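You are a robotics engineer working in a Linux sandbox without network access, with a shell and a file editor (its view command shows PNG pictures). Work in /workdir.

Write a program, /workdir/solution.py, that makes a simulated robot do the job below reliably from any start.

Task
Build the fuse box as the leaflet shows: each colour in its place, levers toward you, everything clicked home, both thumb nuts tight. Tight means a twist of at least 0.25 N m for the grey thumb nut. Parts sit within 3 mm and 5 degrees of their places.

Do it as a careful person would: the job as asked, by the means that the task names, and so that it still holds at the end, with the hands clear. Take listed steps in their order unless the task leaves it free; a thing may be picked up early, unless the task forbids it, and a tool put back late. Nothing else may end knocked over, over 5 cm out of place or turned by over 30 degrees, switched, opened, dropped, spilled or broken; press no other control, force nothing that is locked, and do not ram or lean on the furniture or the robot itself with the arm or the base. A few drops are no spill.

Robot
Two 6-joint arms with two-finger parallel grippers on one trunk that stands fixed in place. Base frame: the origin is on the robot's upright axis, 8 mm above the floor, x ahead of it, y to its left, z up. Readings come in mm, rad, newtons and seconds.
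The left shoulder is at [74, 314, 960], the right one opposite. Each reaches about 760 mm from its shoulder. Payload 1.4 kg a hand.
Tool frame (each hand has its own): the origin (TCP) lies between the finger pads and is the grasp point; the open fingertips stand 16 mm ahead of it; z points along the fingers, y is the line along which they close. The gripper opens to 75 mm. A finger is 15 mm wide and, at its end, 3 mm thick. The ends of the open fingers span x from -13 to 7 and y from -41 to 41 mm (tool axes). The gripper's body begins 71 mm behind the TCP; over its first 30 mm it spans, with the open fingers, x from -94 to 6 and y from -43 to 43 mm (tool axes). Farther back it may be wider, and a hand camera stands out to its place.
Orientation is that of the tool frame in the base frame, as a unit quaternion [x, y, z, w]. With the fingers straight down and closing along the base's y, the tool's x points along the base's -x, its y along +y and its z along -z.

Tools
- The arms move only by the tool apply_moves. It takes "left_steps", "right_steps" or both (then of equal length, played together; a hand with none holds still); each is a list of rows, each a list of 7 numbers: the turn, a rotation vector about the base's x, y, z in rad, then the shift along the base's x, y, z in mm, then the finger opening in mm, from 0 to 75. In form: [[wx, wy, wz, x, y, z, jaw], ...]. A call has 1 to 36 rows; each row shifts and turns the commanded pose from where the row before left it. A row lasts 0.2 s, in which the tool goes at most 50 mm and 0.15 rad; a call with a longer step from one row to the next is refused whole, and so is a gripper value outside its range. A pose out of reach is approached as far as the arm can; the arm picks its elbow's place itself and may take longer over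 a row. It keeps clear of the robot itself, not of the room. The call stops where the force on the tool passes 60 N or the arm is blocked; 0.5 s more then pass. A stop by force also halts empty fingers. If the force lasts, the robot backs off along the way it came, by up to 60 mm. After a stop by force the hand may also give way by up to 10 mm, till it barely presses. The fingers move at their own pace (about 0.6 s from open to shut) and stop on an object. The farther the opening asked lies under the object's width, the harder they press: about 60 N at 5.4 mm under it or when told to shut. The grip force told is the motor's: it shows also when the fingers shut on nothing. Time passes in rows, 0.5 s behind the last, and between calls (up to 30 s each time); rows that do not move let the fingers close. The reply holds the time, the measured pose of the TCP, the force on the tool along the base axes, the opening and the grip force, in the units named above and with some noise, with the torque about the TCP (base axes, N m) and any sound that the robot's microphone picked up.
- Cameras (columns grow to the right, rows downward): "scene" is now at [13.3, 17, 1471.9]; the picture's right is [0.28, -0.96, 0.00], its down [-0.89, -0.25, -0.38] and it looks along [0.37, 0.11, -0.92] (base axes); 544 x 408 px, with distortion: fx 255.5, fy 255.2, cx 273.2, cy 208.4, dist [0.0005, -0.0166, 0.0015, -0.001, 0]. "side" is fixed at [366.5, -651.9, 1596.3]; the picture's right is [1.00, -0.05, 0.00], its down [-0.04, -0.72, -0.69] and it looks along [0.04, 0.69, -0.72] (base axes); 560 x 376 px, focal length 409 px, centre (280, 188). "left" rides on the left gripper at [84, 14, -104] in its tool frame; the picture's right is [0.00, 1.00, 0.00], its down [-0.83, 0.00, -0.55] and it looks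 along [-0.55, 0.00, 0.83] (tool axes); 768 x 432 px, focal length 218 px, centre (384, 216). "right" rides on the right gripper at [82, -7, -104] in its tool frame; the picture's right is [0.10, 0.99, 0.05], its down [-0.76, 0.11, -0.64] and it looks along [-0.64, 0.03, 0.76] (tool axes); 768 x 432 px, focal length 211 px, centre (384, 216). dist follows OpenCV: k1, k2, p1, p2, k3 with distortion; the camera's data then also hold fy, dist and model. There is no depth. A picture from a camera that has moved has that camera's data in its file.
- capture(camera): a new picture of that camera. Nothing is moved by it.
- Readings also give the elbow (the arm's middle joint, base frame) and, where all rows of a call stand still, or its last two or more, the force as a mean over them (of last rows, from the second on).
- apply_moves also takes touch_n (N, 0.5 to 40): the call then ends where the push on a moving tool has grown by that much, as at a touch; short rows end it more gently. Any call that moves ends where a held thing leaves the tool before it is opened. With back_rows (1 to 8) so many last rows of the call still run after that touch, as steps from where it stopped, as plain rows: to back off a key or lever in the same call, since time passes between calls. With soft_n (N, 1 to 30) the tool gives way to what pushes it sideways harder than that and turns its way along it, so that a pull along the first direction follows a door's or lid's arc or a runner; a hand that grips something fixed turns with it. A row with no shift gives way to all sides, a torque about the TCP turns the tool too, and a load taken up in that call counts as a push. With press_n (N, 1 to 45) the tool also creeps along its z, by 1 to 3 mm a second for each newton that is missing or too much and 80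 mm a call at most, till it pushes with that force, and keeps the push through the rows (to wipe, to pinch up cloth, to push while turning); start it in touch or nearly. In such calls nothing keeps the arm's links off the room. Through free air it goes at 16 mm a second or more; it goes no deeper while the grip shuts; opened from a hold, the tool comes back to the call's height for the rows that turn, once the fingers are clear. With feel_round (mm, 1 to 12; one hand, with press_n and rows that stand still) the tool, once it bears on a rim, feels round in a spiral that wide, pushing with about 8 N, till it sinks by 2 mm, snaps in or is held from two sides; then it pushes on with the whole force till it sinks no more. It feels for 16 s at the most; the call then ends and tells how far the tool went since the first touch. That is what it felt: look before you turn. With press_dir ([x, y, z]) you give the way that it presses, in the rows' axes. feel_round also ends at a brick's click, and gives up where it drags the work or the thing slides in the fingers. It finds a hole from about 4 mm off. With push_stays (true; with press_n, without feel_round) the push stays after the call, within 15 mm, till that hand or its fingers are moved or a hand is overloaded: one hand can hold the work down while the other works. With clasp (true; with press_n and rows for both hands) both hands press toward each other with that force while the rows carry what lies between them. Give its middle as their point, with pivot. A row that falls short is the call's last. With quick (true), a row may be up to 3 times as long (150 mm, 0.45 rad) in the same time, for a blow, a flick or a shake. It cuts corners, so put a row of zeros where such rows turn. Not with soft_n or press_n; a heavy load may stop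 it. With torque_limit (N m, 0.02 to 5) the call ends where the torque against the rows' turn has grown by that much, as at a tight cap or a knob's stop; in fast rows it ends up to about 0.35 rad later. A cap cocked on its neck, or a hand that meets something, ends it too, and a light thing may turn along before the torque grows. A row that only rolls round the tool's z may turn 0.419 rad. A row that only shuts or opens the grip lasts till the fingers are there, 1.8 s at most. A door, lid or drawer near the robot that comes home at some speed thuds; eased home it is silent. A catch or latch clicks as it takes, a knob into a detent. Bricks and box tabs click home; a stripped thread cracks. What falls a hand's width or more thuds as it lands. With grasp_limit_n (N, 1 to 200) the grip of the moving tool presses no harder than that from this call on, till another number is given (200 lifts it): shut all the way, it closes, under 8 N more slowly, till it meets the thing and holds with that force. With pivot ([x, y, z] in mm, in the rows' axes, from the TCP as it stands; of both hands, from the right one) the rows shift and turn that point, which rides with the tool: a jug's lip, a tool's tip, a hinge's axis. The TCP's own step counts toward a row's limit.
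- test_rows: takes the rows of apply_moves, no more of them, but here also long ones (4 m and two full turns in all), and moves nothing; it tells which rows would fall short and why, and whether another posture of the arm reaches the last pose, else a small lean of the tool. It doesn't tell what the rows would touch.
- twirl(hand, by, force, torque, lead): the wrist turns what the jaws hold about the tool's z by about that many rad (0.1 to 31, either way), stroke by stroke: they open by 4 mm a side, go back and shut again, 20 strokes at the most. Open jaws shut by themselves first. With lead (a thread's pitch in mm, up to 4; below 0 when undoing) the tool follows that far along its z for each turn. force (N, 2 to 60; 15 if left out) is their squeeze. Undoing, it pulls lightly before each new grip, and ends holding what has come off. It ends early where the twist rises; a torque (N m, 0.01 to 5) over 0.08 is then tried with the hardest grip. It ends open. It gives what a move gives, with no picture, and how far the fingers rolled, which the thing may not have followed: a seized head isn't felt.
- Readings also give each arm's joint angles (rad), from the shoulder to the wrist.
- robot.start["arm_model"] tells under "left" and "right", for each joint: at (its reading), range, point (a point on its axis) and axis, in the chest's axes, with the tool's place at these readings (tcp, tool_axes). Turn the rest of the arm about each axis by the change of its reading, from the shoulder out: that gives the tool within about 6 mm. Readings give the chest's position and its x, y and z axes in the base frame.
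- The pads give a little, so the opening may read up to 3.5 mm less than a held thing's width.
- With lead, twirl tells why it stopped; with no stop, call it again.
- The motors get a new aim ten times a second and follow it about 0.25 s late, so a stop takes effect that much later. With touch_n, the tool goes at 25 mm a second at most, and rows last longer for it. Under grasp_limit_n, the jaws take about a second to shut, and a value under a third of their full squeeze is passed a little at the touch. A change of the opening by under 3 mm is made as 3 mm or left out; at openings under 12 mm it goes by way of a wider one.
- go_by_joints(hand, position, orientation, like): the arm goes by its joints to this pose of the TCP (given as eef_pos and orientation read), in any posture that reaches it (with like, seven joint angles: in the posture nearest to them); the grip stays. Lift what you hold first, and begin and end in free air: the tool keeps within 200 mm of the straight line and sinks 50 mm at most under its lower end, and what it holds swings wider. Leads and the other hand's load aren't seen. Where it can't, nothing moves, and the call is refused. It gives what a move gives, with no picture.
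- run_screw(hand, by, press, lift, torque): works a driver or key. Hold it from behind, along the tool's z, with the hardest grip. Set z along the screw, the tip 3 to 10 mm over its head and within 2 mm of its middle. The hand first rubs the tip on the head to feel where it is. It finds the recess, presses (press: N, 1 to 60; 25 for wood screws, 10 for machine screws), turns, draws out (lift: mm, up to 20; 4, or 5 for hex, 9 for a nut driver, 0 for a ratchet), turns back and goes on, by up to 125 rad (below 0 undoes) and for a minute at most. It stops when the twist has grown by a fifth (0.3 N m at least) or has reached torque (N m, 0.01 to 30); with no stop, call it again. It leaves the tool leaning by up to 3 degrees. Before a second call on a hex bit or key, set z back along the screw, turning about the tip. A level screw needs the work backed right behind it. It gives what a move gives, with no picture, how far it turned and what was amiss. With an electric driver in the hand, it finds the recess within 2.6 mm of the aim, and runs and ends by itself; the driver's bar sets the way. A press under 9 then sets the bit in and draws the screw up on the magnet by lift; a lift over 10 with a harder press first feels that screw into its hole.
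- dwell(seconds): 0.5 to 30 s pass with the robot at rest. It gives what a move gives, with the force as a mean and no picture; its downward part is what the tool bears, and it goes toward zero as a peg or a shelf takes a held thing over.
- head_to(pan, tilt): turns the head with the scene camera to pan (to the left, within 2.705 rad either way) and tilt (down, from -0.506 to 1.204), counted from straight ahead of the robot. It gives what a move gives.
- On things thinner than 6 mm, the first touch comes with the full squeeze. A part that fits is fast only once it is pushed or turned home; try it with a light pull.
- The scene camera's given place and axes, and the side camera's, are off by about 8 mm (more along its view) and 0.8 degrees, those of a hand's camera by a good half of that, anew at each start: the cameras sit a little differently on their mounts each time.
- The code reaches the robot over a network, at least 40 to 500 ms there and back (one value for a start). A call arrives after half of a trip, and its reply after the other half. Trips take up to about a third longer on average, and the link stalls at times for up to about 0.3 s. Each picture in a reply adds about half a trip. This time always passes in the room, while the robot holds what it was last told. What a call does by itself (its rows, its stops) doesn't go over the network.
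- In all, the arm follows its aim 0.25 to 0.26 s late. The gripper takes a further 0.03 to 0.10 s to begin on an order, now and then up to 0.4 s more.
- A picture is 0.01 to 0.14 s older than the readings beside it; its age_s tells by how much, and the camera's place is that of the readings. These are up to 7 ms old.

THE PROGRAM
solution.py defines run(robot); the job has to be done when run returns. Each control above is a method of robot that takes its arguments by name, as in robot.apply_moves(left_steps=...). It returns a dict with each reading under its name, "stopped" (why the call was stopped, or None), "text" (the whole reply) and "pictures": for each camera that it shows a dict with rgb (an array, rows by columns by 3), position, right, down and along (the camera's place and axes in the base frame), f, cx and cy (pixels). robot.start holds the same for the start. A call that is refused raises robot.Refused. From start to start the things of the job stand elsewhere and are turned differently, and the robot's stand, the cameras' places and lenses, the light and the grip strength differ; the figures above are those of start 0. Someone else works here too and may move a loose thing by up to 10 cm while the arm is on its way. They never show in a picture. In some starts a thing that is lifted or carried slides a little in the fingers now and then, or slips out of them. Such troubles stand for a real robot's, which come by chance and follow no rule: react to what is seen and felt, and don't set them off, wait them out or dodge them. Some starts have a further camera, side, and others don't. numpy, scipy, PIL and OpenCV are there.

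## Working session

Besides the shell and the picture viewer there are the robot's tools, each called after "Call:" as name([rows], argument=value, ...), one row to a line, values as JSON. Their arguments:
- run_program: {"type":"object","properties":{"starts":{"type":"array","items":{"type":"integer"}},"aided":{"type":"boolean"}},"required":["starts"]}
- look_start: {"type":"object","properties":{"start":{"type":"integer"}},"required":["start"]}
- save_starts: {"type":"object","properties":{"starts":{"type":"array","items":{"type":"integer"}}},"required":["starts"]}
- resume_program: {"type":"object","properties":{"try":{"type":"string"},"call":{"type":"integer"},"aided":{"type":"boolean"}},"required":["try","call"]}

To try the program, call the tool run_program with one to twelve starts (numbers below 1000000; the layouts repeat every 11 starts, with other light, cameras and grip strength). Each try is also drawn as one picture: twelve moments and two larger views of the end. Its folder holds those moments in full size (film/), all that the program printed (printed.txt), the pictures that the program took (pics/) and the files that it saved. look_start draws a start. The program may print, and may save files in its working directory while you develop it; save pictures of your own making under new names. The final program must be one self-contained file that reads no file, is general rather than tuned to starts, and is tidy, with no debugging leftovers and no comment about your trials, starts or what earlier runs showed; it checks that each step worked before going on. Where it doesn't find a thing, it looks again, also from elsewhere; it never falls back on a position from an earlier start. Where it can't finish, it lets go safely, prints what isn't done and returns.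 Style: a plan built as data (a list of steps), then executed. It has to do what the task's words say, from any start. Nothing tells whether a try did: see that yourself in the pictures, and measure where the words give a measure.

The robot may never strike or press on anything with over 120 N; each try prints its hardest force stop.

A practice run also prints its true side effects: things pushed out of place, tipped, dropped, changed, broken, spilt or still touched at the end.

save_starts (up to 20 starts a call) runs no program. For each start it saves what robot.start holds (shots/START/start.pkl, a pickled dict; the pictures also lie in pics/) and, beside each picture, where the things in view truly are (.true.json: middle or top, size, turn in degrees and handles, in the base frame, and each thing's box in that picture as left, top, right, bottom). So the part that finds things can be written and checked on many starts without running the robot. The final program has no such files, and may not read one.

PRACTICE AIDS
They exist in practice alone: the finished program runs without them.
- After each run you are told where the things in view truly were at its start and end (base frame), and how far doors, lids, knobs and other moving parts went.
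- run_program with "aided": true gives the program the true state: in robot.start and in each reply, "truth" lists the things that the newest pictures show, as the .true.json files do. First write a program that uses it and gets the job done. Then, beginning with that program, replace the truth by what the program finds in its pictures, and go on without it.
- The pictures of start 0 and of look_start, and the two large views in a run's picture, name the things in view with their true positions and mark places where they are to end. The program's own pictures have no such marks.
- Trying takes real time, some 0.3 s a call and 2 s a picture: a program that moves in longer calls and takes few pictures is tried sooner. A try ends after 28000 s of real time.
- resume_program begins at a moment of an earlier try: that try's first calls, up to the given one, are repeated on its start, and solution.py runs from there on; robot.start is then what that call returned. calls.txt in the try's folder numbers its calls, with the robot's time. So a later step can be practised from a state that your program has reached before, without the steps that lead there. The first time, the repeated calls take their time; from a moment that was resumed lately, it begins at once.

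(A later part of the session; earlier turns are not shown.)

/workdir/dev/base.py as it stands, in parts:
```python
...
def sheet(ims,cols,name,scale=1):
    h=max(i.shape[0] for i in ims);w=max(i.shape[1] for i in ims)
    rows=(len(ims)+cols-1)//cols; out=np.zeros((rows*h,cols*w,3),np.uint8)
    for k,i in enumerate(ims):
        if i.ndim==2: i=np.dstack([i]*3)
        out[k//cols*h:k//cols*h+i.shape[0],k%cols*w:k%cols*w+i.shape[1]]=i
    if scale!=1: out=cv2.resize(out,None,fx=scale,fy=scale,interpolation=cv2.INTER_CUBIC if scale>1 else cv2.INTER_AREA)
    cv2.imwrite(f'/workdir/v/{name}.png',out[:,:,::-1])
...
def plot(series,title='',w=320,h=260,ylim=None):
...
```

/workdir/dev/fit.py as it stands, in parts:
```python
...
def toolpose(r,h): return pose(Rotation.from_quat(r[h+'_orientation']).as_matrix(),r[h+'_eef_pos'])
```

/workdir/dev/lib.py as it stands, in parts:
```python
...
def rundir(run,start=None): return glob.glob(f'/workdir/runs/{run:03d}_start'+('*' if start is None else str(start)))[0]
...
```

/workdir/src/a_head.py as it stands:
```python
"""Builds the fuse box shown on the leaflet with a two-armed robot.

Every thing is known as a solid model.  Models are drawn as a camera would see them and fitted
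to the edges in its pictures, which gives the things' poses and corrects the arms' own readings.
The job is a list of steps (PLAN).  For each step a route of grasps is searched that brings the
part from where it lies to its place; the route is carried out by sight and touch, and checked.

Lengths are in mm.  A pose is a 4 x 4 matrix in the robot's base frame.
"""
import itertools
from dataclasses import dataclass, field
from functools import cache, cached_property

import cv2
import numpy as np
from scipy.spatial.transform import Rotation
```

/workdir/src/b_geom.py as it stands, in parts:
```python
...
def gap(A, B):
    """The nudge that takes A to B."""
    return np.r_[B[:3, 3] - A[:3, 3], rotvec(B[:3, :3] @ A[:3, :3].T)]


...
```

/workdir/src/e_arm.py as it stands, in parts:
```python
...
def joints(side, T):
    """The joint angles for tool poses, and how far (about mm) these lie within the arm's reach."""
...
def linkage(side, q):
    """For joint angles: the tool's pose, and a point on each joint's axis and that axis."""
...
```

Call:
run_program(starts=[0,1,2,3,4,5,6,7,8,9,10], aided=true)

```text
start 0: the program crashed; ended at 77 s after 62 calls; force stops 0; side effects: none; picture: runs/009_start0/film.png
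truly, at the start (base frame, mm): cable grommet middle [435.0, -151.0, 750.0], turned 117.0 degrees; cable grommet middle [461.0, -268.0, 741.0], turned -26.0 degrees; brown comb busbar middle [597.0, 217.0, 753.0], turned 118.0 degrees; blue comb busbar middle [587.0, 359.0, 744.0], turned 92.0 degrees; fuse box cover middle [619.0, -78.0, 770.0], turned 101.0 degrees; green earth bar middle [427.0, -87.0, 747.0], turned 10.0 degrees; residual current switch middle [570.0, 560.0, 758.0], turned 60.0 degrees; twenty amp breaker middle [334.0, 525.0, 776.0], turned 100.0 degrees; sixteen amp breaker middle [385.0, 324.0, 776.0], turned 95.0 degrees; ten amp breaker middle [444.0, 520.0, 776.0], turned -90.0 degrees; sixteen amp breaker middle [354.0, 379.0, 776.0], turned -81.0 degrees; twenty amp breaker middle [457.0, 445.0, 776.0], turned -77.0 degrees; ten amp breaker middle [330.0, 482.0, 776.0], turned 88.0 degrees; sixteen amp breaker middle [469.0, 375.0, 776.0], turned 102.0 degrees; two amp breaker middle [450.0, 409.0, 775.0], turned -73.0 degrees; night rate contactor middle [352.0, 430.0, 775.0], turned 106.0 degrees
truly, at the end (base frame, mm): cable grommet middle [435.0, -151.0, 750.0], turned 117.0 degrees; cable grommet middle [461.0, -268.0, 741.0], turned -26.0 degrees; brown comb busbar middle [597.0, 217.0, 753.0], turned 118.0 degrees; blue comb busbar middle [587.0, 359.0, 744.0], turned 92.0 degrees; fuse box cover middle [619.0, -78.0, 770.0], turned 101.0 degrees; green earth bar middle [427.0, -87.0, 747.0], turned 10.0 degrees; residual current switch middle [570.0, 560.0, 758.0], turned 60.0 degrees; twenty amp breaker middle [334.0, 525.0, 776.0], turned 100.0 degrees; sixteen amp breaker middle [385.0, 324.0, 776.0], turned 95.0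 degrees; ten amp breaker middle [444.0, 520.0, 776.0], turned -90.0 degrees; sixteen amp breaker middle [354.0, 379.0, 776.0], turned -81.0 degrees; twenty amp breaker middle [457.0, 445.0, 776.0], turned -77.0 degrees; ten amp breaker middle [330.0, 482.0, 776.0], turned 88.0 degrees; sixteen amp breaker middle [469.0, 375.0, 776.0], turned 102.0 degrees; two amp breaker middle [450.0, 409.0, 775.0], turned -73.0 degrees; night rate contactor middle [352.0, 430.0, 775.0], turned 106.0 degrees
[464. 180. 747.] 0.7750195860862732
Traceback (most recent call last):
  File "solution.py", line 623, in run
    for i in (30,0,-30,0,10,0,-10,0): to([q0+i*unitq/2,q0+i*unitq] if i else [(joints(h,s.cur[h])[0]+q0)/2,q0])
                                      ~~^^^^^^^^^^^^^^^^^^^^^^^^^^^^^^^^^^^^^^^^^^^^^^^^^^^^^^^^^^^^^^^^^^^^^^^
  File "solution.py", line 616, in to
    r=s.run(h,linkage(h,np.array(qs))[0],hold=hold); robot.note(q=qs[-1],h=h)
  File "solution.py", line 549, in run
    for i in range(0,len(rows),36): r=s.r.apply_moves(**{h+'_steps':rows[i:i+36]},**kw)
                                      ~~~~~~~~~~~~~~~^^^^^^^^^^^^^^^^^^^^^^^^^^^^^^^^^^
  File "solution.py", line 593, in call
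    r = getattr(s._r, name)(**kw); s._add(name, kw, r); return r
Refused: row 1 steps farther than a row can; nothing moved

start 1: the program crashed; ended at 78 s after 62 calls; force stops 0; side effects: none; picture: runs/009_start1/film.png
truly, at the start (base frame, mm): cable grommet middle [428.0, -105.0, 751.0], turned 107.0 degrees; cable grommet middle [538.0, -176.0, 751.0], turned -116.0 degrees; brown comb busbar middle [645.0, 428.0, 736.0], turned 101.0 degrees; blue comb busbar middle [648.0, 246.0, 757.0], turned 104.0 degrees; fuse box cover middle [624.0, -45.0, 772.0], turned 97.0 degrees; green earth bar middle [417.0, 7.0, 750.0], turned -86.0 degrees; residual current switch middle [491.0, 668.0, 760.0], turned 128.0 degrees; twenty amp breaker middle [361.0, 394.0, 778.0], turned 109.0 degrees; sixteen amp breaker middle [465.0, 421.0, 778.0], turned -61.0 degrees; ten amp breaker middle [461.0, 466.0, 777.0], turned 107.0 degrees; sixteen amp breaker middle [348.0, 498.0, 778.0], turned -97.0 degrees; twenty amp breaker middle [485.0, 513.0, 778.0], turned 98.0 degrees; ten amp breaker middle [464.0, 554.0, 777.0], turned 108.0 degrees; sixteen amp breaker middle [357.0, 449.0, 778.0], turned -80.0 degrees; two amp breaker middle [345.0, 584.0, 777.0], turned 47.0 degrees; night rate contactor middle [280.0, 528.0, 749.0], turned -170.0 degrees
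truly, at the end (base frame, mm): cable grommet middle [428.0, -105.0, 751.0], turned 107.0 degrees; cable grommet middle [538.0, -176.0, 751.0], turned -116.0 degrees; brown comb busbar middle [645.0, 428.0, 736.0], turned 101.0 degrees; blue comb busbar middle [648.0, 246.0, 757.0], turned 104.0 degrees; fuse box cover middle [624.0, -45.0, 772.0], turned 97.0 degrees; green earth bar middle [417.0, 7.0, 750.0], turned -86.0 degrees; residual current switch middle [491.0, 668.0, 760.0], turned 128.0 degrees; twenty amp breaker middle [361.0, 394.0, 778.0], turned 109.0 degrees; sixteen amp breaker middle [465.0, 421.0, 778.0], turned -61.0 degrees; ten amp breaker middle [461.0, 466.0, 777.0], turned 107.0 degrees; sixteen amp breaker middle [348.0, 498.0, 778.0], turned -97.0 degrees; twenty amp breaker middle [485.0, 513.0, 778.0], turned 98.0 degrees; ten amp breaker middle [464.0, 554.0, 777.0], turned 108.0 degrees; sixteen amp breaker middle [357.0, 449.0, 778.0], turned -80.0 degrees; two amp breaker middle [345.0, 584.0, 777.0], turned 47.0 degrees; night rate contactor middle [280.0, 528.0, 749.0], turned -170.0 degrees
[449. 228. 747.] 0.7370367050170898
Traceback (most recent call last):
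  File "solution.py", line 623, in run
    for i in (30,0,-30,0,10,0,-10,0): to([q0+i*unitq/2,q0+i*unitq] if i else [(joints(h,s.cur[h])[0]+q0)/2,q0])
                                      ~~^^^^^^^^^^^^^^^^^^^^^^^^^^^^^^^^^^^^^^^^^^^^^^^^^^^^^^^^^^^^^^^^^^^^^^^
  File "solution.py", line 616, in to
    r=s.run(h,linkage(h,np.array(qs))[0],hold=hold); robot.note(q=qs[-1],h=h)
  File "solution.py", line 549, in run
    for i in range(0,len(rows),36): r=s.r.apply_moves(**{h+'_steps':rows[i:i+36]},**kw)
                                      ~~~~~~~~~~~~~~~^^^^^^^^^^^^^^^^^^^^^^^^^^^^^^^^^^
  File "solution.py", line 593, in call
    r = getattr(s._r, name)(**kw); s._add(name, kw, r); return r
Refused: row 1 steps farther than a row can; nothing moved

start 2: the program crashed; ended at 85 s after 62 calls; force stops 0; side effects: none; picture: runs/009_start2/film.png
truly, at the start (base frame, mm): cable grommet middle [475.0, -156.0, 755.0], turned -104.0 degrees; cable grommet middle [452.0, -276.0, 755.0], turned -90.0 degrees; brown comb busbar middle [594.0, 171.0, 761.0], turned -77.0 degrees; blue comb busbar middle [534.0, 405.0, 749.0], turned 107.0 degrees; fuse box cover middle [613.0, -104.0, 776.0], turned 99.0 degrees; green earth bar middle [428.0, -102.0, 754.0], turned 94.0 degrees; residual current switch middle [506.0, 566.0, 764.0], turned 114.0 degrees; twenty amp breaker middle [455.0, 365.0, 782.0], turned -41.0 degrees; sixteen amp breaker middle [426.0, 493.0, 782.0], turned 113.0 degrees; ten amp breaker middle [472.0, 324.0, 781.0], turned -38.0 degrees; sixteen amp breaker middle [324.0, 453.0, 782.0], turned 103.0 degrees; twenty amp breaker middle [314.0, 485.0, 782.0], turned -72.0 degrees; ten amp breaker middle [363.0, 296.0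, 781.0], turned -59.0 degrees; sixteen amp breaker middle [448.0, 423.0, 782.0], turned 117.0 degrees; two amp breaker middle [362.0, 364.0, 781.0], turned 92.0 degrees; night rate contactor middle [335.0, 405.0, 780.0], turned 102.0 degrees
truly, at the end (base frame, mm): cable grommet middle [475.0, -156.0, 755.0], turned -104.0 degrees; cable grommet middle [452.0, -276.0, 755.0], turned -90.0 degrees; brown comb busbar middle [594.0, 171.0, 761.0], turned -77.0 degrees; blue comb busbar middle [534.0, 405.0, 749.0], turned 107.0 degrees; fuse box cover middle [613.0, -104.0, 776.0], turned 99.0 degrees; green earth bar middle [428.0, -102.0, 754.0], turned 94.0 degrees; residual current switch middle [506.0, 566.0, 764.0], turned 114.0 degrees; twenty amp breaker middle [455.0, 365.0, 782.0], turned -41.0 degrees; sixteen amp breaker middle [426.0, 493.0, 782.0], turned 113.0 degrees; ten amp breaker middle [472.0, 324.0, 781.0], turned -38.0 degrees; sixteen amp breaker middle [324.0, 453.0, 782.0], turned 103.0 degrees; twenty amp breaker middle [314.0, 485.0, 782.0], turned -72.0 degrees; ten amp breaker middle [363.0, 296.0, 781.0], turned -59.0 degrees; sixteen amp breaker middle [448.0, 423.0, 782.0], turned 117.0 degrees; two amp breaker middle [362.0, 364.0, 781.0], turned 92.0 degrees; night rate contactor middle [335.0, 405.0, 780.0], turned 102.0 degrees
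[470. 150. 747.] 0.7063134908676147
Traceback (most recent call last):
  File "solution.py", line 623, in run
    for i in (30,0,-30,0,10,0,-10,0): to([q0+i*unitq/2,q0+i*unitq] if i else [(joints(h,s.cur[h])[0]+q0)/2,q0])
                                      ~~^^^^^^^^^^^^^^^^^^^^^^^^^^^^^^^^^^^^^^^^^^^^^^^^^^^^^^^^^^^^^^^^^^^^^^^
  File "solution.py", line 616, in to
    r=s.run(h,linkage(h,np.array(qs))[0],hold=hold); robot.note(q=qs[-1],h=h)
  File "solution.py", line 549, in run
    for i in range(0,len(rows),36): r=s.r.apply_moves(**{h+'_steps':rows[i:i+36]},**kw)
                                      ~~~~~~~~~~~~~~~^^^^^^^^^^^^^^^^^^^^^^^^^^^^^^^^^^
  File "solution.py", line 593, in call
    r = getattr(s._r, name)(**kw); s._add(name, kw, r); return r
Refused: row 1 steps farther than a row can; nothing moved

start 3: the program crashed; ended at 83 s after 62 calls; force stops 0; side effects: none; picture: runs/009_start3/film.png
truly, at the start (base frame, mm): cable grommet middle [361.0, -408.0, 751.0], turned -108.0 degrees; cable grommet middle [482.0, -541.0, 743.0], turned 160.0 degrees; brown comb busbar middle [634.0, -120.0, 757.0], turned -100.0 degrees; blue comb busbar middle [657.0, -143.0, 746.0], turned 80.0 degrees; fuse box cover middle [555.0, -375.0, 771.0], turned 79.0 degrees; green earth bar middle [374.0, -330.0, 749.0], turned 168.0 degrees; residual current switch middle [740.0, 267.0, 760.0], turned 111.0 degrees; twenty amp breaker middle [592.0, 111.0, 777.0], turned -88.0 degrees; sixteen amp breaker middle [502.0, 209.0, 777.0], turned 97.0 degrees; ten amp breaker middle [510.0, 291.0, 776.0], turned -107.0 degrees; sixteen amp breaker middle [499.0, 175.0, 777.0], turned -86.0 degrees; twenty amp breaker middle [598.0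, 161.0, 777.0], turned 68.0 degrees; ten amp breaker middle [503.0, 136.0, 776.0], turned -80.0 degrees; sixteen amp breaker middle [482.0, 60.0, 777.0], turned -112.0 degrees; two amp breaker middle [609.0, 55.0, 776.0], turned -69.0 degrees; night rate contactor middle [616.0, 221.0, 775.0], turned 98.0 degrees
truly, at the end (base frame, mm): cable grommet middle [361.0, -408.0, 751.0], turned -108.0 degrees; cable grommet middle [482.0, -541.0, 743.0], turned 160.0 degrees; brown comb busbar middle [634.0, -120.0, 757.0], turned -100.0 degrees; blue comb busbar middle [657.0, -143.0, 746.0], turned 80.0 degrees; fuse box cover middle [555.0, -375.0, 771.0], turned 79.0 degrees; green earth bar middle [374.0, -330.0, 749.0], turned 168.0 degrees; residual current switch middle [740.0, 267.0, 760.0], turned 111.0 degrees; twenty amp breaker middle [592.0, 111.0, 777.0], turned -88.0 degrees; sixteen amp breaker middle [502.0, 209.0, 777.0], turned 97.0 degrees; ten amp breaker middle [510.0, 291.0, 776.0], turned -107.0 degrees; sixteen amp breaker middle [499.0, 175.0, 777.0], turned -86.0 degrees; twenty amp breaker middle [598.0, 161.0, 777.0], turned 68.0 degrees; ten amp breaker middle [503.0, 136.0, 776.0], turned -80.0 degrees; sixteen amp breaker middle [482.0, 60.0, 777.0], turned -112.0 degrees; two amp breaker middle [609.0, 55.0, 776.0], turned -69.0 degrees; night rate contactor middle [616.0, 221.0, 775.0], turned 98.0 degrees
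[ 509. -105.  747.] 0.7287584543228149
Traceback (most recent call last):
  File "solution.py", line 623, in run
    for i in (30,0,-30,0,10,0,-10,0): to([q0+i*unitq/2,q0+i*unitq] if i else [(joints(h,s.cur[h])[0]+q0)/2,q0])
                                      ~~^^^^^^^^^^^^^^^^^^^^^^^^^^^^^^^^^^^^^^^^^^^^^^^^^^^^^^^^^^^^^^^^^^^^^^^
  File "solution.py", line 616, in to
    r=s.run(h,linkage(h,np.array(qs))[0],hold=hold); robot.note(q=qs[-1],h=h)
  File "solution.py", line 549, in run
    for i in range(0,len(rows),36): r=s.r.apply_moves(**{h+'_steps':rows[i:i+36]},**kw)
                                      ~~~~~~~~~~~~~~~^^^^^^^^^^^^^^^^^^^^^^^^^^^^^^^^^^
  File "solution.py", line 593, in call
    r = getattr(s._r, name)(**kw); s._add(name, kw, r); return r
Refused: row 1 steps farther than a row can; nothing moved

start 4: the program crashed; ended at 140 s after 79 calls; force stops 0; side effects: none; picture: runs/009_start4/film.png
truly, at the start (base frame, mm): cable grommet middle [471.0, -320.0, 762.0], turned 45.0 degrees; cable grommet middle [336.0, -155.0, 753.0], turned -12.0 degrees; brown comb busbar middle [644.0, 41.0, 767.0], turned -82.0 degrees; blue comb busbar middle [693.0, 48.0, 767.0], turned -82.0 degrees; fuse box cover middle [655.0, -222.0, 782.0], turned 104.0 degrees; green earth bar middle [483.0, -197.0, 761.0], turned 83.0 degrees; residual current switch middle [647.0, 361.0, 770.0], turned 117.0 degrees; twenty amp breaker middle [536.0, 300.0, 788.0], turned 72.0 degrees; sixteen amp breaker middle [436.0, 228.0, 788.0], turned -65.0 degrees; ten amp breaker middle [538.0, 208.0, 787.0], turned -85.0 degrees; sixteen amp breaker middle [439.0, 174.0, 788.0], turned 111.0 degrees; twenty amp breaker middle [397.0, 378.0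, 788.0], turned -17.0 degrees; ten amp breaker middle [412.0, 291.0, 787.0], turned 138.0 degrees; sixteen amp breaker middle [556.0, 242.0, 788.0], turned 88.0 degrees; two amp breaker middle [508.0, 347.0, 787.0], turned -92.0 degrees; night rate contactor middle [534.0, 417.0, 762.0], turned 150.0 degrees
truly, at the end (base frame, mm): cable grommet middle [471.0, -320.0, 762.0], turned 45.0 degrees; cable grommet middle [336.0, -155.0, 753.0], turned -12.0 degrees; brown comb busbar middle [644.0, 41.0, 767.0], turned -82.0 degrees; blue comb busbar middle [693.0, 48.0, 767.0], turned -82.0 degrees; fuse box cover middle [655.0, -222.0, 782.0], turned 104.0 degrees; green earth bar middle [483.0, -197.0, 761.0], turned 83.0 degrees; residual current switch middle [647.0, 361.0, 770.0], turned 117.0 degrees; twenty amp breaker middle [536.0, 300.0, 788.0], turned 72.0 degrees; sixteen amp breaker middle [436.0, 228.0, 788.0], turned -65.0 degrees; ten amp breaker middle [538.0, 208.0, 787.0], turned -85.0 degrees; sixteen amp breaker middle [439.0, 174.0, 788.0], turned 111.0 degrees; twenty amp breaker middle [397.0, 378.0, 788.0], turned -17.0 degrees; ten amp breaker middle [412.0, 291.0, 787.0], turned 138.0 degrees; sixteen amp breaker middle [556.0, 242.0, 788.0], turned 88.0 degrees; two amp breaker middle [508.0, 347.0, 787.0], turned -92.0 degrees; night rate contactor middle [534.0, 417.0, 762.0], turned 150.0 degrees
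[524.  33. 747.] 0.8323568105697632
Traceback (most recent call last):
  File "solution.py", line 623, in run
    for i in (30,0,-30,0,10,0,-10,0): to([q0+i*unitq/2,q0+i*unitq] if i else [(joints(h,s.cur[h])[0]+q0)/2,q0])
                                      ~~^^^^^^^^^^^^^^^^^^^^^^^^^^^^^^^^^^^^^^^^^^^^^^^^^^^^^^^^^^^^^^^^^^^^^^^
  File "solution.py", line 616, in to
    r=s.run(h,linkage(h,np.array(qs))[0],hold=hold); robot.note(q=qs[-1],h=h)
  File "solution.py", line 549, in run
    for i in range(0,len(rows),36): r=s.r.apply_moves(**{h+'_steps':rows[i:i+36]},**kw)
                                      ~~~~~~~~~~~~~~~^^^^^^^^^^^^^^^^^^^^^^^^^^^^^^^^^^
  File "solution.py", line 593, in call
    r = getattr(s._r, name)(**kw); s._add(name, kw, r); return r
Refused: row 1 steps farther than a row can; nothing moved

start 5: the program crashed; ended at 112 s after 79 calls; force stops 0; side effects: none; picture: runs/009_start5/film.png
truly, at the start (base frame, mm): cable grommet middle [357.0, -424.0, 753.0], turned -65.0 degrees; cable grommet middle [393.0, -522.0, 751.0], turned -63.0 degrees; brown comb busbar middle [631.0, -94.0, 748.0], turned 80.0 degrees; blue comb busbar middle [691.0, -146.0, 739.0], turned -100.0 degrees; fuse box cover middle [534.0, -397.0, 773.0], turned 79.0 degrees; green earth bar middle [364.0, -316.0, 752.0], turned -68.0 degrees; residual current switch middle [650.0, 247.0, 761.0], turned 60.0 degrees; twenty amp breaker middle [454.0, 107.0, 779.0], turned -103.0 degrees; sixteen amp breaker middle [570.0, 175.0, 778.0], turned 95.0 degrees; ten amp breaker middle [485.0, 248.0, 778.0], turned 93.0 degrees; sixteen amp breaker middle [461.0, 146.0, 778.0], turned -116.0 degrees; twenty amp breaker middle [542.0, 21.0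, 779.0], turned 71.0 degrees; ten amp breaker middle [470.0, 192.0, 778.0], turned -100.0 degrees; sixteen amp breaker middle [442.0, 37.0, 778.0], turned -115.0 degrees; two amp breaker middle [557.0, 128.0, 777.0], turned -101.0 degrees; night rate contactor middle [548.0, 78.0, 777.0], turned 72.0 degrees
truly, at the end (base frame, mm): cable grommet middle [357.0, -424.0, 753.0], turned -65.0 degrees; cable grommet middle [393.0, -522.0, 751.0], turned -63.0 degrees; brown comb busbar middle [631.0, -94.0, 748.0], turned 80.0 degrees; blue comb busbar middle [691.0, -146.0, 739.0], turned -100.0 degrees; fuse box cover middle [534.0, -397.0, 773.0], turned 79.0 degrees; green earth bar middle [364.0, -316.0, 752.0], turned -68.0 degrees; residual current switch middle [650.0, 247.0, 761.0], turned 60.0 degrees; twenty amp breaker middle [454.0, 107.0, 779.0], turned -103.0 degrees; sixteen amp breaker middle [570.0, 175.0, 778.0], turned 95.0 degrees; ten amp breaker middle [485.0, 248.0, 778.0], turned 93.0 degrees; sixteen amp breaker middle [461.0, 146.0, 778.0], turned -116.0 degrees; twenty amp breaker middle [542.0, 21.0, 779.0], turned 71.0 degrees; ten amp breaker middle [470.0, 192.0, 778.0], turned -100.0 degrees; sixteen amp breaker middle [442.0, 37.0, 778.0], turned -115.0 degrees; two amp breaker middle [557.0, 128.0, 777.0], turned -101.0 degrees; night rate contactor middle [548.0, 78.0, 777.0], turned 72.0 degrees
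[ 479. -138.  747.] 0.7375522255897522
Traceback (most recent call last):
  File "solution.py", line 623, in run
    for i in (30,0,-30,0,10,0,-10,0): to([q0+i*unitq/2,q0+i*unitq] if i else [(joints(h,s.cur[h])[0]+q0)/2,q0])
                                      ~~^^^^^^^^^^^^^^^^^^^^^^^^^^^^^^^^^^^^^^^^^^^^^^^^^^^^^^^^^^^^^^^^^^^^^^^
  File "solution.py", line 616, in to
    r=s.run(h,linkage(h,np.array(qs))[0],hold=hold); robot.note(q=qs[-1],h=h)
  File "solution.py", line 549, in run
    for i in range(0,len(rows),36): r=s.r.apply_moves(**{h+'_steps':rows[i:i+36]},**kw)
                                      ~~~~~~~~~~~~~~~^^^^^^^^^^^^^^^^^^^^^^^^^^^^^^^^^^
  File "solution.py", line 593, in call
    r = getattr(s._r, name)(**kw); s._add(name, kw, r); return r
Refused: row 1 steps farther than a row can; nothing moved

start 6: the program crashed; ended at 89 s after 62 calls; force stops 0; side effects: none; picture: runs/009_start6/film.png
truly, at the start (base frame, mm): cable grommet middle [470.0, -217.0, 750.0], turned 25.0 degrees; cable grommet middle [501.0, -328.0, 750.0], turned -145.0 degrees; brown comb busbar middle [641.0, 88.0, 754.0], turned 93.0 degrees; blue comb busbar middle [682.0, 110.0, 756.0], turned -79.0 degrees; fuse box cover middle [665.0, -181.0, 771.0], turned 99.0 degrees; green earth bar middle [465.0, -131.0, 749.0], turned -58.0 degrees; residual current switch middle [601.0, 426.0, 759.0], turned -17.0 degrees; twenty amp breaker middle [366.0, 446.0, 778.0], turned 104.0 degrees; sixteen amp breaker middle [418.0, 238.0, 777.0], turned -115.0 degrees; ten amp breaker middle [522.0, 362.0, 777.0], turned 82.0 degrees; sixteen amp breaker middle [515.0, 255.0, 777.0], turned 110.0 degrees; twenty amp breaker middle [464.0, 405.0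, 778.0], turned -82.0 degrees; ten amp breaker middle [512.0, 315.0, 777.0], turned 101.0 degrees; sixteen amp breaker middle [412.0, 290.0, 777.0], turned -87.0 degrees; two amp breaker middle [387.0, 333.0, 776.0], turned 120.0 degrees; night rate contactor middle [345.0, 373.0, 750.0], turned -173.0 degrees
truly, at the end (base frame, mm): cable grommet middle [470.0, -217.0, 750.0], turned 25.0 degrees; cable grommet middle [501.0, -328.0, 750.0], turned -145.0 degrees; brown comb busbar middle [641.0, 88.0, 754.0], turned 93.0 degrees; blue comb busbar middle [682.0, 110.0, 756.0], turned -79.0 degrees; fuse box cover middle [665.0, -181.0, 771.0], turned 99.0 degrees; green earth bar middle [465.0, -131.0, 749.0], turned -58.0 degrees; residual current switch middle [601.0, 426.0, 759.0], turned -17.0 degrees; twenty amp breaker middle [366.0, 446.0, 778.0], turned 104.0 degrees; sixteen amp breaker middle [418.0, 238.0, 777.0], turned -115.0 degrees; ten amp breaker middle [522.0, 362.0, 777.0], turned 82.0 degrees; sixteen amp breaker middle [515.0, 255.0, 777.0], turned 110.0 degrees; twenty amp breaker middle [464.0, 405.0, 778.0], turned -82.0 degrees; ten amp breaker middle [512.0, 315.0, 777.0], turned 101.0 degrees; sixteen amp breaker middle [412.0, 290.0, 777.0], turned -87.0 degrees; two amp breaker middle [387.0, 333.0, 776.0], turned 120.0 degrees; night rate contactor middle [345.0, 373.0, 750.0], turned -173.0 degrees
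[491.  69. 747.] 0.8018242120742798
Traceback (most recent call last):
  File "solution.py", line 623, in run
    for i in (30,0,-30,0,10,0,-10,0): to([q0+i*unitq/2,q0+i*unitq] if i else [(joints(h,s.cur[h])[0]+q0)/2,q0])
                                      ~~^^^^^^^^^^^^^^^^^^^^^^^^^^^^^^^^^^^^^^^^^^^^^^^^^^^^^^^^^^^^^^^^^^^^^^^
  File "solution.py", line 616, in to
    r=s.run(h,linkage(h,np.array(qs))[0],hold=hold); robot.note(q=qs[-1],h=h)
  File "solution.py", line 549, in run
    for i in range(0,len(rows),36): r=s.r.apply_moves(**{h+'_steps':rows[i:i+36]},**kw)
                                      ~~~~~~~~~~~~~~~^^^^^^^^^^^^^^^^^^^^^^^^^^^^^^^^^^
  File "solution.py", line 593, in call
    r = getattr(s._r, name)(**kw); s._add(name, kw, r); return r
Refused: row 1 steps farther than a row can; nothing moved

start 7: the program crashed; ended at 132 s after 79 calls; force stops 0; side effects: none; picture: runs/009_start7/film.png
truly, at the start (base frame, mm): cable grommet middle [393.0, -257.0, 753.0], turned -164.0 degrees; cable grommet middle [483.0, -413.0, 745.0], turned 161.0 degrees; brown comb busbar middle [599.0, 19.0, 758.0], turned -88.0 degrees; blue comb busbar middle [698.0, -106.0, 739.0], turned 92.0 degrees; fuse box cover middle [582.0, -243.0, 773.0], turned 95.0 degrees; green earth bar middle [384.0, -212.0, 750.0], turned 44.0 degrees; residual current switch middle [609.0, 402.0, 761.0], turned 106.0 degrees; twenty amp breaker middle [406.0, 241.0, 779.0], turned 79.0 degrees; sixteen amp breaker middle [399.0, 332.0, 778.0], turned 107.0 degrees; ten amp breaker middle [416.0, 380.0, 778.0], turned 107.0 degrees; sixteen amp breaker middle [533.0, 232.0, 778.0], turned -88.0 degrees; twenty amp breaker middle [408.0, 278.0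, 779.0], turned -88.0 degrees; ten amp breaker middle [412.0, 168.0, 778.0], turned -93.0 degrees; sixteen amp breaker middle [534.0, 266.0, 778.0], turned 90.0 degrees; two amp breaker middle [509.0, 190.0, 777.0], turned -71.0 degrees; night rate contactor middle [527.0, 329.0, 777.0], turned -72.0 degrees
truly, at the end (base frame, mm): cable grommet middle [393.0, -257.0, 753.0], turned -164.0 degrees; cable grommet middle [483.0, -413.0, 745.0], turned 161.0 degrees; brown comb busbar middle [599.0, 19.0, 758.0], turned -88.0 degrees; blue comb busbar middle [698.0, -106.0, 739.0], turned 92.0 degrees; fuse box cover middle [582.0, -243.0, 773.0], turned 95.0 degrees; green earth bar middle [384.0, -212.0, 750.0], turned 44.0 degrees; residual current switch middle [609.0, 402.0, 761.0], turned 106.0 degrees; twenty amp breaker middle [406.0, 241.0, 779.0], turned 79.0 degrees; sixteen amp breaker middle [399.0, 332.0, 778.0], turned 107.0 degrees; ten amp breaker middle [416.0, 380.0, 778.0], turned 107.0 degrees; sixteen amp breaker middle [533.0, 232.0, 778.0], turned -88.0 degrees; twenty amp breaker middle [408.0, 278.0, 779.0], turned -88.0 degrees; ten amp breaker middle [412.0, 168.0, 778.0], turned -93.0 degrees; sixteen amp breaker middle [534.0, 266.0, 778.0], turned 90.0 degrees; two amp breaker middle [509.0, 190.0, 777.0], turned -71.0 degrees; night rate contactor middle [527.0, 329.0, 777.0], turned -72.0 degrees
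[452.  12. 747.] 0.7148362398147583
Traceback (most recent call last):
  File "solution.py", line 623, in run
    for i in (30,0,-30,0,10,0,-10,0): to([q0+i*unitq/2,q0+i*unitq] if i else [(joints(h,s.cur[h])[0]+q0)/2,q0])
                                      ~~^^^^^^^^^^^^^^^^^^^^^^^^^^^^^^^^^^^^^^^^^^^^^^^^^^^^^^^^^^^^^^^^^^^^^^^
  File "solution.py", line 616, in to
    r=s.run(h,linkage(h,np.array(qs))[0],hold=hold); robot.note(q=qs[-1],h=h)
  File "solution.py", line 549, in run
    for i in range(0,len(rows),36): r=s.r.apply_moves(**{h+'_steps':rows[i:i+36]},**kw)
                                      ~~~~~~~~~~~~~~~^^^^^^^^^^^^^^^^^^^^^^^^^^^^^^^^^^
  File "solution.py", line 593, in call
    r = getattr(s._r, name)(**kw); s._add(name, kw, r); return r
Refused: row 1 steps farther than a row can; nothing moved

start 8: the program crashed; ended at 98 s after 62 calls; force stops 0; side effects: none; picture: runs/009_start8/film.png
truly, at the start (base frame, mm): cable grommet middle [409.0, -84.0, 762.0], turned -88.0 degrees; cable grommet middle [382.0, -140.0, 759.0], turned 176.0 degrees; brown comb busbar middle [595.0, 280.0, 763.0], turned -97.0 degrees; blue comb busbar middle [644.0, 245.0, 768.0], turned -84.0 degrees; fuse box cover middle [601.0, -93.0, 783.0], turned -86.0 degrees; green earth bar middle [397.0, 6.0, 759.0], turned -89.0 degrees; residual current switch middle [462.0, 648.0, 771.0], turned 119.0 degrees; twenty amp breaker middle [514.0, 451.0, 789.0], turned -73.0 degrees; sixteen amp breaker middle [388.0, 408.0, 789.0], turned -92.0 degrees; ten amp breaker middle [360.0, 593.0, 788.0], turned -102.0 degrees; sixteen amp breaker middle [385.0, 495.0, 789.0], turned -100.0 degrees; twenty amp breaker middle [486.0, 503.0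, 789.0], turned -84.0 degrees; ten amp breaker middle [376.0, 447.0, 788.0], turned 96.0 degrees; sixteen amp breaker middle [365.0, 544.0, 789.0], turned -80.0 degrees; two amp breaker middle [518.0, 398.0, 788.0], turned 109.0 degrees; night rate contactor middle [499.0, 556.0, 787.0], turned -89.0 degrees
truly, at the end (base frame, mm): cable grommet middle [409.0, -84.0, 762.0], turned -88.0 degrees; cable grommet middle [382.0, -140.0, 759.0], turned 176.0 degrees; brown comb busbar middle [595.0, 280.0, 763.0], turned -97.0 degrees; blue comb busbar middle [644.0, 245.0, 768.0], turned -84.0 degrees; fuse box cover middle [601.0, -93.0, 783.0], turned -86.0 degrees; green earth bar middle [397.0, 6.0, 759.0], turned -89.0 degrees; residual current switch middle [462.0, 648.0, 771.0], turned 119.0 degrees; twenty amp breaker middle [514.0, 451.0, 789.0], turned -73.0 degrees; sixteen amp breaker middle [388.0, 408.0, 789.0], turned -92.0 degrees; ten amp breaker middle [360.0, 593.0, 788.0], turned -102.0 degrees; sixteen amp breaker middle [385.0, 495.0, 789.0], turned -100.0 degrees; twenty amp breaker middle [486.0, 503.0, 789.0], turned -84.0 degrees; ten amp breaker middle [376.0, 447.0, 788.0], turned 96.0 degrees; sixteen amp breaker middle [365.0, 544.0, 789.0], turned -80.0 degrees; two amp breaker middle [518.0, 398.0, 788.0], turned 109.0 degrees; night rate contactor middle [499.0, 556.0, 787.0], turned -89.0 degrees
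[437. 219. 747.] 0.7545425891876221
Traceback (most recent call last):
  File "solution.py", line 623, in run
    for i in (30,0,-30,0,10,0,-10,0): to([q0+i*unitq/2,q0+i*unitq] if i else [(joints(h,s.cur[h])[0]+q0)/2,q0])
                                      ~~^^^^^^^^^^^^^^^^^^^^^^^^^^^^^^^^^^^^^^^^^^^^^^^^^^^^^^^^^^^^^^^^^^^^^^^
  File "solution.py", line 616, in to
    r=s.run(h,linkage(h,np.array(qs))[0],hold=hold); robot.note(q=qs[-1],h=h)
  File "solution.py", line 549, in run
    for i in range(0,len(rows),36): r=s.r.apply_moves(**{h+'_steps':rows[i:i+36]},**kw)
                                      ~~~~~~~~~~~~~~~^^^^^^^^^^^^^^^^^^^^^^^^^^^^^^^^^^
  File "solution.py", line 593, in call
    r = getattr(s._r, name)(**kw); s._add(name, kw, r); return r
Refused: row 1 steps farther than a row can; nothing moved

start 9: the program crashed; ended at 112 s after 79 calls; force stops 0; side effects: none; picture: runs/009_start9/film.png
truly, at the start (base frame, mm): cable grommet middle [460.0, -110.0, 749.0], turned -40.0 degrees; cable grommet middle [460.0, -175.0, 749.0], turned -36.0 degrees; brown comb busbar middle [634.0, 210.0, 744.0], turned -74.0 degrees; blue comb busbar middle [690.0, 208.0, 735.0], turned -81.0 degrees; fuse box cover middle [634.0, -35.0, 769.0], turned 101.0 degrees; green earth bar middle [457.0, -30.0, 748.0], turned 102.0 degrees; residual current switch middle [567.0, 587.0, 757.0], turned 179.0 degrees; twenty amp breaker middle [502.0, 445.0, 775.0], turned -78.0 degrees; sixteen amp breaker middle [387.0, 358.0, 775.0], turned -87.0 degrees; ten amp breaker middle [485.0, 486.0, 774.0], turned -97.0 degrees; sixteen amp breaker middle [494.0, 383.0, 775.0], turned -56.0 degrees; twenty amp breaker middle [372.0, 482.0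, 775.0], turned -81.0 degrees; ten amp breaker middle [392.0, 423.0, 774.0], turned 78.0 degrees; sixteen amp breaker middle [365.0, 512.0, 775.0], turned -82.0 degrees; two amp breaker middle [359.0, 571.0, 774.0], turned 113.0 degrees; night rate contactor middle [463.0, 537.0, 773.0], turned 104.0 degrees
truly, at the end (base frame, mm): cable grommet middle [460.0, -110.0, 749.0], turned -40.0 degrees; cable grommet middle [460.0, -175.0, 749.0], turned -36.0 degrees; brown comb busbar middle [634.0, 210.0, 744.0], turned -74.0 degrees; blue comb busbar middle [690.0, 208.0, 735.0], turned -81.0 degrees; fuse box cover middle [634.0, -35.0, 769.0], turned 101.0 degrees; green earth bar middle [457.0, -30.0, 748.0], turned 102.0 degrees; residual current switch middle [567.0, 587.0, 757.0], turned 179.0 degrees; twenty amp breaker middle [502.0, 445.0, 775.0], turned -78.0 degrees; sixteen amp breaker middle [387.0, 358.0, 775.0], turned -87.0 degrees; ten amp breaker middle [485.0, 486.0, 774.0], turned -97.0 degrees; sixteen amp breaker middle [494.0, 383.0, 775.0], turned -56.0 degrees; twenty amp breaker middle [372.0, 482.0, 775.0], turned -81.0 degrees; ten amp breaker middle [392.0, 423.0, 774.0], turned 78.0 degrees; sixteen amp breaker middle [365.0, 512.0, 775.0], turned -82.0 degrees; two amp breaker middle [359.0, 571.0, 774.0], turned 113.0 degrees; night rate contactor middle [463.0, 537.0, 773.0], turned 104.0 degrees
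[479. 207. 747.] 0.6724902987480164
Traceback (most recent call last):
  File "solution.py", line 623, in run
    for i in (30,0,-30,0,10,0,-10,0): to([q0+i*unitq/2,q0+i*unitq] if i else [(joints(h,s.cur[h])[0]+q0)/2,q0])
                                      ~~^^^^^^^^^^^^^^^^^^^^^^^^^^^^^^^^^^^^^^^^^^^^^^^^^^^^^^^^^^^^^^^^^^^^^^^
  File "solution.py", line 616, in to
    r=s.run(h,linkage(h,np.array(qs))[0],hold=hold); robot.note(q=qs[-1],h=h)
  File "solution.py", line 549, in run
    for i in range(0,len(rows),36): r=s.r.apply_moves(**{h+'_steps':rows[i:i+36]},**kw)
                                      ~~~~~~~~~~~~~~~^^^^^^^^^^^^^^^^^^^^^^^^^^^^^^^^^^
  File "solution.py", line 593, in call
    r = getattr(s._r, name)(**kw); s._add(name, kw, r); return r
Refused: row 1 steps farther than a row can; nothing moved

start 10: the program crashed; ended at 107 s after 79 calls; force stops 0; side effects: none; picture: runs/009_start10/film.png
truly, at the start (base frame, mm): cable grommet middle [419.0, -306.0, 756.0], turned -95.0 degrees; cable grommet middle [390.0, -174.0, 752.0], turned -147.0 degrees; brown comb busbar middle [634.0, 53.0, 757.0], turned 78.0 degrees; blue comb busbar middle [686.0, 35.0, 761.0], turned -87.0 degrees; fuse box cover middle [628.0, -257.0, 777.0], turned 93.0 degrees; green earth bar middle [440.0, -174.0, 755.0], turned -76.0 degrees; residual current switch middle [634.0, 414.0, 765.0], turned -96.0 degrees; twenty amp breaker middle [411.0, 396.0, 783.0], turned -89.0 degrees; sixteen amp breaker middle [526.0, 360.0, 783.0], turned 72.0 degrees; ten amp breaker middle [427.0, 313.0, 782.0], turned -97.0 degrees; sixteen amp breaker middle [565.0, 247.0, 783.0], turned -69.0 degrees; twenty amp breaker middle [565.0, 308.0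, 783.0], turned -72.0 degrees; ten amp breaker middle [413.0, 361.0, 782.0], turned 89.0 degrees; sixteen amp breaker middle [553.0, 197.0, 783.0], turned -97.0 degrees; two amp breaker middle [428.0, 253.0, 782.0], turned 93.0 degrees; night rate contactor middle [446.0, 204.0, 781.0], turned -57.0 degrees
truly, at the end (base frame, mm): cable grommet middle [419.0, -306.0, 756.0], turned -95.0 degrees; cable grommet middle [390.0, -174.0, 752.0], turned -147.0 degrees; brown comb busbar middle [634.0, 53.0, 757.0], turned 78.0 degrees; blue comb busbar middle [686.0, 35.0, 761.0], turned -87.0 degrees; fuse box cover middle [628.0, -257.0, 777.0], turned 93.0 degrees; green earth bar middle [440.0, -174.0, 755.0], turned -76.0 degrees; residual current switch middle [634.0, 414.0, 765.0], turned -96.0 degrees; twenty amp breaker middle [411.0, 396.0, 783.0], turned -89.0 degrees; sixteen amp breaker middle [526.0, 360.0, 783.0], turned 72.0 degrees; ten amp breaker middle [427.0, 313.0, 782.0], turned -97.0 degrees; sixteen amp breaker middle [565.0, 247.0, 783.0], turned -69.0 degrees; twenty amp breaker middle [565.0, 308.0, 783.0], turned -72.0 degrees; ten amp breaker middle [413.0, 361.0, 782.0], turned 89.0 degrees; sixteen amp breaker middle [553.0, 197.0, 783.0], turned -97.0 degrees; two amp breaker middle [428.0, 253.0, 782.0], turned 93.0 degrees; night rate contactor middle [446.0, 204.0, 781.0], turned -57.0 degrees
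[503.  24. 747.] 0.7160569429397583
Traceback (most recent call last):
  File "solution.py", line 623, in run
    for i in (30,0,-30,0,10,0,-10,0): to([q0+i*unitq/2,q0+i*unitq] if i else [(joints(h,s.cur[h])[0]+q0)/2,q0])
                                      ~~^^^^^^^^^^^^^^^^^^^^^^^^^^^^^^^^^^^^^^^^^^^^^^^^^^^^^^^^^^^^^^^^^^^^^^^
  File "solution.py", line 616, in to
    r=s.run(h,linkage(h,np.array(qs))[0],hold=hold); robot.note(q=qs[-1],h=h)
  File "solution.py", line 549, in run
    for i in range(0,len(rows),36): r=s.r.apply_moves(**{h+'_steps':rows[i:i+36]},**kw)
                                      ~~~~~~~~~~~~~~~^^^^^^^^^^^^^^^^^^^^^^^^^^^^^^^^^^
  File "solution.py", line 593, in call
    r = getattr(s._r, name)(**kw); s._add(name, kw, r); return r
Refused: row 1 steps farther than a row can; nothing moved
```

```bash
cd /workdir && cat >> dev/lib.py <<'E'
def loadlog(run,start=None):
    L=[]
    for f in sorted(glob.glob(rundir(run,start)+'/log[0-9]*.pkl')): L+=pickle.load(open(f,'rb'))
    return L
def decode(p): return dict(p,rgb=cv2.imdecode(p['rgb'],1)[:,:,::-1].copy())
E
cat > /tmp/t.py <<'E'
exec(open('/workdir/dev/lib.py').read())
S=[[] for j in range(6)]; D=[[] for j in range(6)]
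for st in (0,1,2,4,5):
    L=[e for e in loadlog(9,st) if 'q' in e]; h=L[0]['h']
    qc=np.degrees([e['q'] for e in L]); qm=np.degrees([joints(h,toolpose(e['r'],h))[0] for e in L]); tag=np.array([e['tag'] for e in L]); q0=qc[15]
    for j in range(6): S[j].append(((qc-q0)[tag=='steps',j],(qm-qc)[tag=='steps',j]))
    print(st,h,'dither err\n',(qm-qc)[tag=='dither'].round(2))
    if st==0: print(np.c_[(qc-q0)[:,0]*10,qm-qc][tag=='steps'].round(2)); print(L[3]['r']['text'])
sheet([plot(S[j],f'J{j+1}',420,300) for j in range(6)],3,'a')
E
OMP_NUM_THREADS=1 python /tmp/t.py
```

```text
0 left dither err
 [[ 0.    0.09  0.28 -0.52 -0.03 -0.11]
 [ 0.11 -0.13 -0.14  0.18  0.14  0.07]
 [ 0.07 -0.03  0.02 -0.04  0.18  0.03]
 [-0.01 -0.24  0.51 -0.43  0.04 -0.01]]
[[ 1.   -0.28  0.62 -0.56  0.07 -0.1  -0.27]
 [ 2.   -0.19  0.33 -0.38 -0.07 -0.32 -0.15]
 [ 3.   -0.1   0.21 -0.21 -0.09 -0.24 -0.08]
 [ 4.    0.09  0.25 -0.35  0.04 -0.15 -0.02]
 [ 5.    0.08 -0.04  0.14 -0.41  0.09  0.08]
 [ 6.   -0.02  0.27 -0.47  0.12 -0.21  0.03]
 [ 7.    0.03  0.15 -0.33  0.02 -0.19  0.07]
 [ 8.   -0.07  0.15 -0.21 -0.23  0.02 -0.02]
 [ 7.    0.12  0.23 -0.39  0.06  0.07  0.02]
 [ 6.    0.01  0.16 -0.25  0.22 -0.16  0.05]
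 [ 5.    0.16 -0.14  0.26 -0.21  0.29  0.24]
 [ 4.    0.17  0.03 -0.04  0.01  0.18  0.37]
 [ 3.    0.07  0.1  -0.13  0.26  0.04  0.28]
 [ 2.    0.25 -0.16  0.29 -0.01  0.36  0.28]
 [ 1.    0.06  0.01 -0.05  0.15  0.16  0.24]
 [ 0.    0.03  0.16 -0.19  0.35  0.04  0.24]
 [-1.    0.06 -0.03  0.1  -0.07  0.27  0.24]
 [-2.    0.05  0.05  0.02  0.02  0.23  0.24]
 [-3.    0.05  0.18 -0.1   0.37  0.13  0.24]
 [-4.    0.08  0.07 -0.1   0.13  0.35  0.26]
 [-5.    0.17  0.18 -0.4   0.3   0.33  0.48]
 [-6.    0.12  0.14 -0.33  0.28  0.11  0.37]
 [-7.    0.06 -0.12  0.37 -0.26  0.33  0.28]
 [-8.    0.08  0.01  0.03  0.08  0.2   0.45]
 [-7.    0.21 -0.15  0.28 -0.34  0.18  0.23]
 [-6.    0.09  0.12 -0.42  0.33 -0.09  0.13]
 [-5.    0.21 -0.06 -0.07  0.02  0.07 -0.03]
 [-4.    0.14 -0.18  0.4  -0.31  0.12 -0.12]
 [-3.   -0.01 -0.2   0.29 -0.42 -0.25 -0.06]
 [-2.    0.05 -0.18  0.31 -0.46 -0.07 -0.16]
 [-1.   -0.06 -0.05  0.14 -0.35 -0.24 -0.13]
 [ 0.   -0.02 -0.12  0.11 -0.26 -0.08 -0.24]
 [ 1.   -0.12 -0.14 -0.06  0.04 -0.39 -0.29]
 [ 2.   -0.2  -0.22  0.34 -0.24 -0.38 -0.52]
 [ 3.   -0.21 -0.07 -0.05 -0.1  -0.35 -0.51]
 [ 4.    0.01 -0.1   0.19 -0.17 -0.04 -0.  ]
 [ 4.    0.03 -0.09  0.16 -0.14 -0.04  0.02]]
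clock: 31.5
left_eef_pos: [447.1, 104.2, 894.5]
left_orientation: [0.242, 0.957, -0.042, 0.155]
left_wrist_force: [-2.2, 1.2, -0.1]
left_ft_torque: [0.0, -0.07, 0.02]
left_gripper_width: 74.9
left_grasp_force: 0.0
left_joint angles: [0.464, 0.525, 0.0, 1.494, 0.799, 1.553, -0.028]
left_elbow: [196.0, 232.0, 1188.1]
right_eef_pos: [227.5, -519.9, 960.9]
right_orientation: [0.439, 0.898, -0.003, 0.002]
right_wrist_force: [-1.7, 2.1, -1.3]
right_ft_torque: [0.0, 0.0, 0.03]
right_gripper_width: 74.9
right_grasp_force: 0.1
right_joint angles: [-0.916, 0.182, 0.0, 1.702, 1.253, 1.574, -0.007]
right_elbow: [101.0, -353.7, 1220.1]
left joints allow a turn about the tool's z of: [2.094, -2.094]
chest position: [0.1, -0.0, 959.9]
chest axes: [[1.0, 0.0, 0.0], [0.0, 1.0, 0.0], [0.0, 0.0, 1.0]]
head pan, tilt: [0.279, 1.176]
1 left dither err
 [[ 0.02 -0.08  0.24 -0.18  0.   -0.13]
 [ 0.02  0.    0.11 -0.29 -0.05 -0.1 ]
 [-0.04  0.1  -0.29  0.25  0.17 -0.08]
 [-0.01 -0.13  0.34 -0.33 -0.04  0.13]]
2 left dither err
 [[-0.12 -0.33  0.56 -0.46 -0.2  -0.21]
 [-0.05 -0.18  0.05 -0.13 -0.19 -0.04]
 [-0.06  0.07 -0.09 -0.06 -0.31  0.12]
 [ 0.27 -0.03  0.06 -0.11  0.28  0.23]]
4 right dither err
 [[-0.01 -0.65  1.13 -0.72 -0.01 -0.22]
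 [-0.13 -0.1   0.49 -0.52  0.   -0.3 ]
 [ 0.01 -0.11  0.12 -0.1   0.14 -0.13]
 [ 0.04  0.    0.41 -0.51 -0.   -0.26]]
5 right dither err
 [[-0.07 -0.25  0.57 -0.68 -0.03 -0.43]
 [-0.08 -0.22  0.64 -0.57 -0.11 -0.34]
 [-0.05 -0.26  0.56 -0.54  0.02 -0.31]
 [ 0.13 -0.42  0.87 -0.61 -0.07 -0.08]]
```

View /workdir/v/a.png

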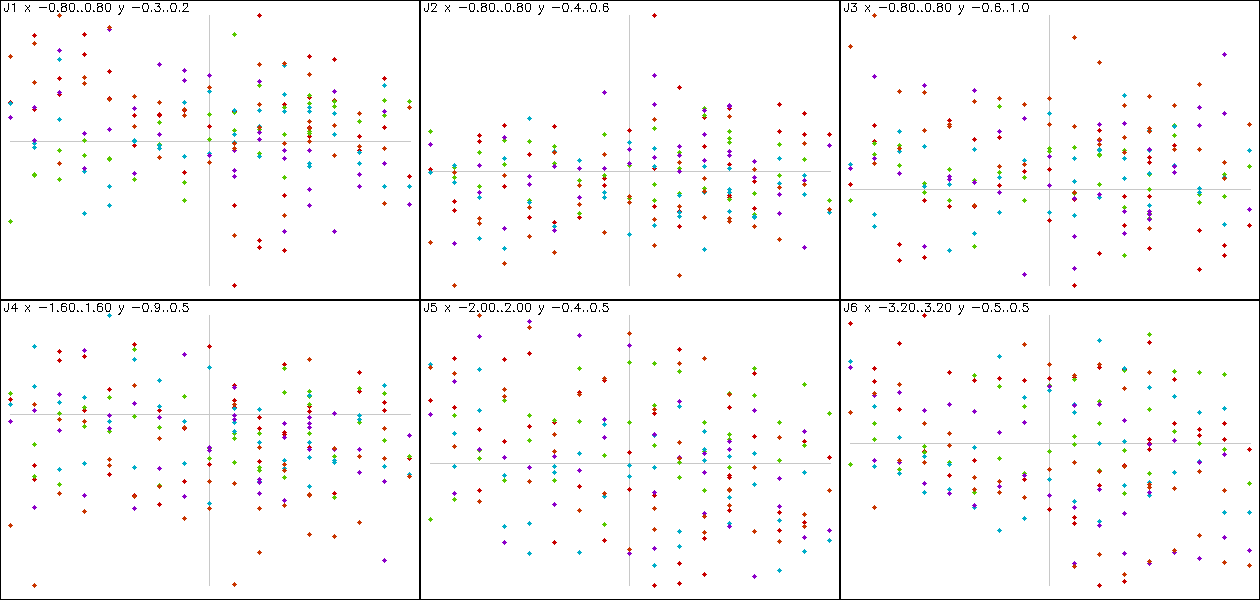

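```bash
cd /workdir && cat > /tmp/t.py <<'E'
exec(open('/workdir/dev/lib.py').read())
P=[]
for st in (0,2,4):
    L=[e for e in loadlog(9,st) if 'q' in e]; h=L[0]['h']
    qc=np.degrees([e['q'] for e in L]); qm=np.degrees([np.delete(e['r'][h+'_joint angles'],2) for e in L]); n=np.arange(len(L))*1.
    pe=np.array([e['r'][h+'_eef_pos'] for e in L])-linkage(h,np.radians(qc))[0][:,:3,3]
    fk=np.array([gap(linkage(h,np.radians(q))[0],toolpose(e['r'],h)) for q,e in zip(qm,L)])
    print(st,'fk diff',fk.mean(0)*[1,1,1,57,57,57],fk.std(0)*[1,1,1,57,57,57],type(L[0]['r'][h+'_eef_pos']),L[0]['r'][h+'_orientation'])
    for j in range(6): P.append(plot([(n,(qm-qc)[:,j])],f'J{j+1}',220,200))
    P.append(plot([(n,pe[:,k]) for k in range(3)],'p',220,200))
sheet(P,7,'a')
E
OMP_NUM_THREADS=1 python /tmp/t.py
```

```text
0 fk diff [   0.012 -399.04     0.18    -0.196   -0.021  -54.307] [0.294 7.931 0.363 0.833 0.072 2.974] <class 'list'> [0.234, 0.957, -0.041, 0.164]
2 fk diff [  -0.065 -398.823    0.021   -0.093    0.011  -54.183] [0.269 8.412 0.315 0.802 0.075 3.029] <class 'list'> [0.235, 0.957, -0.042, 0.166]
4 fk diff [ 0.014  0.037  0.147 -0.004  0.001  0.019] [0.256 0.308 0.282 0.054 0.078 0.066] <class 'list'> [-0.23, 0.958, 0.039, 0.166]
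```

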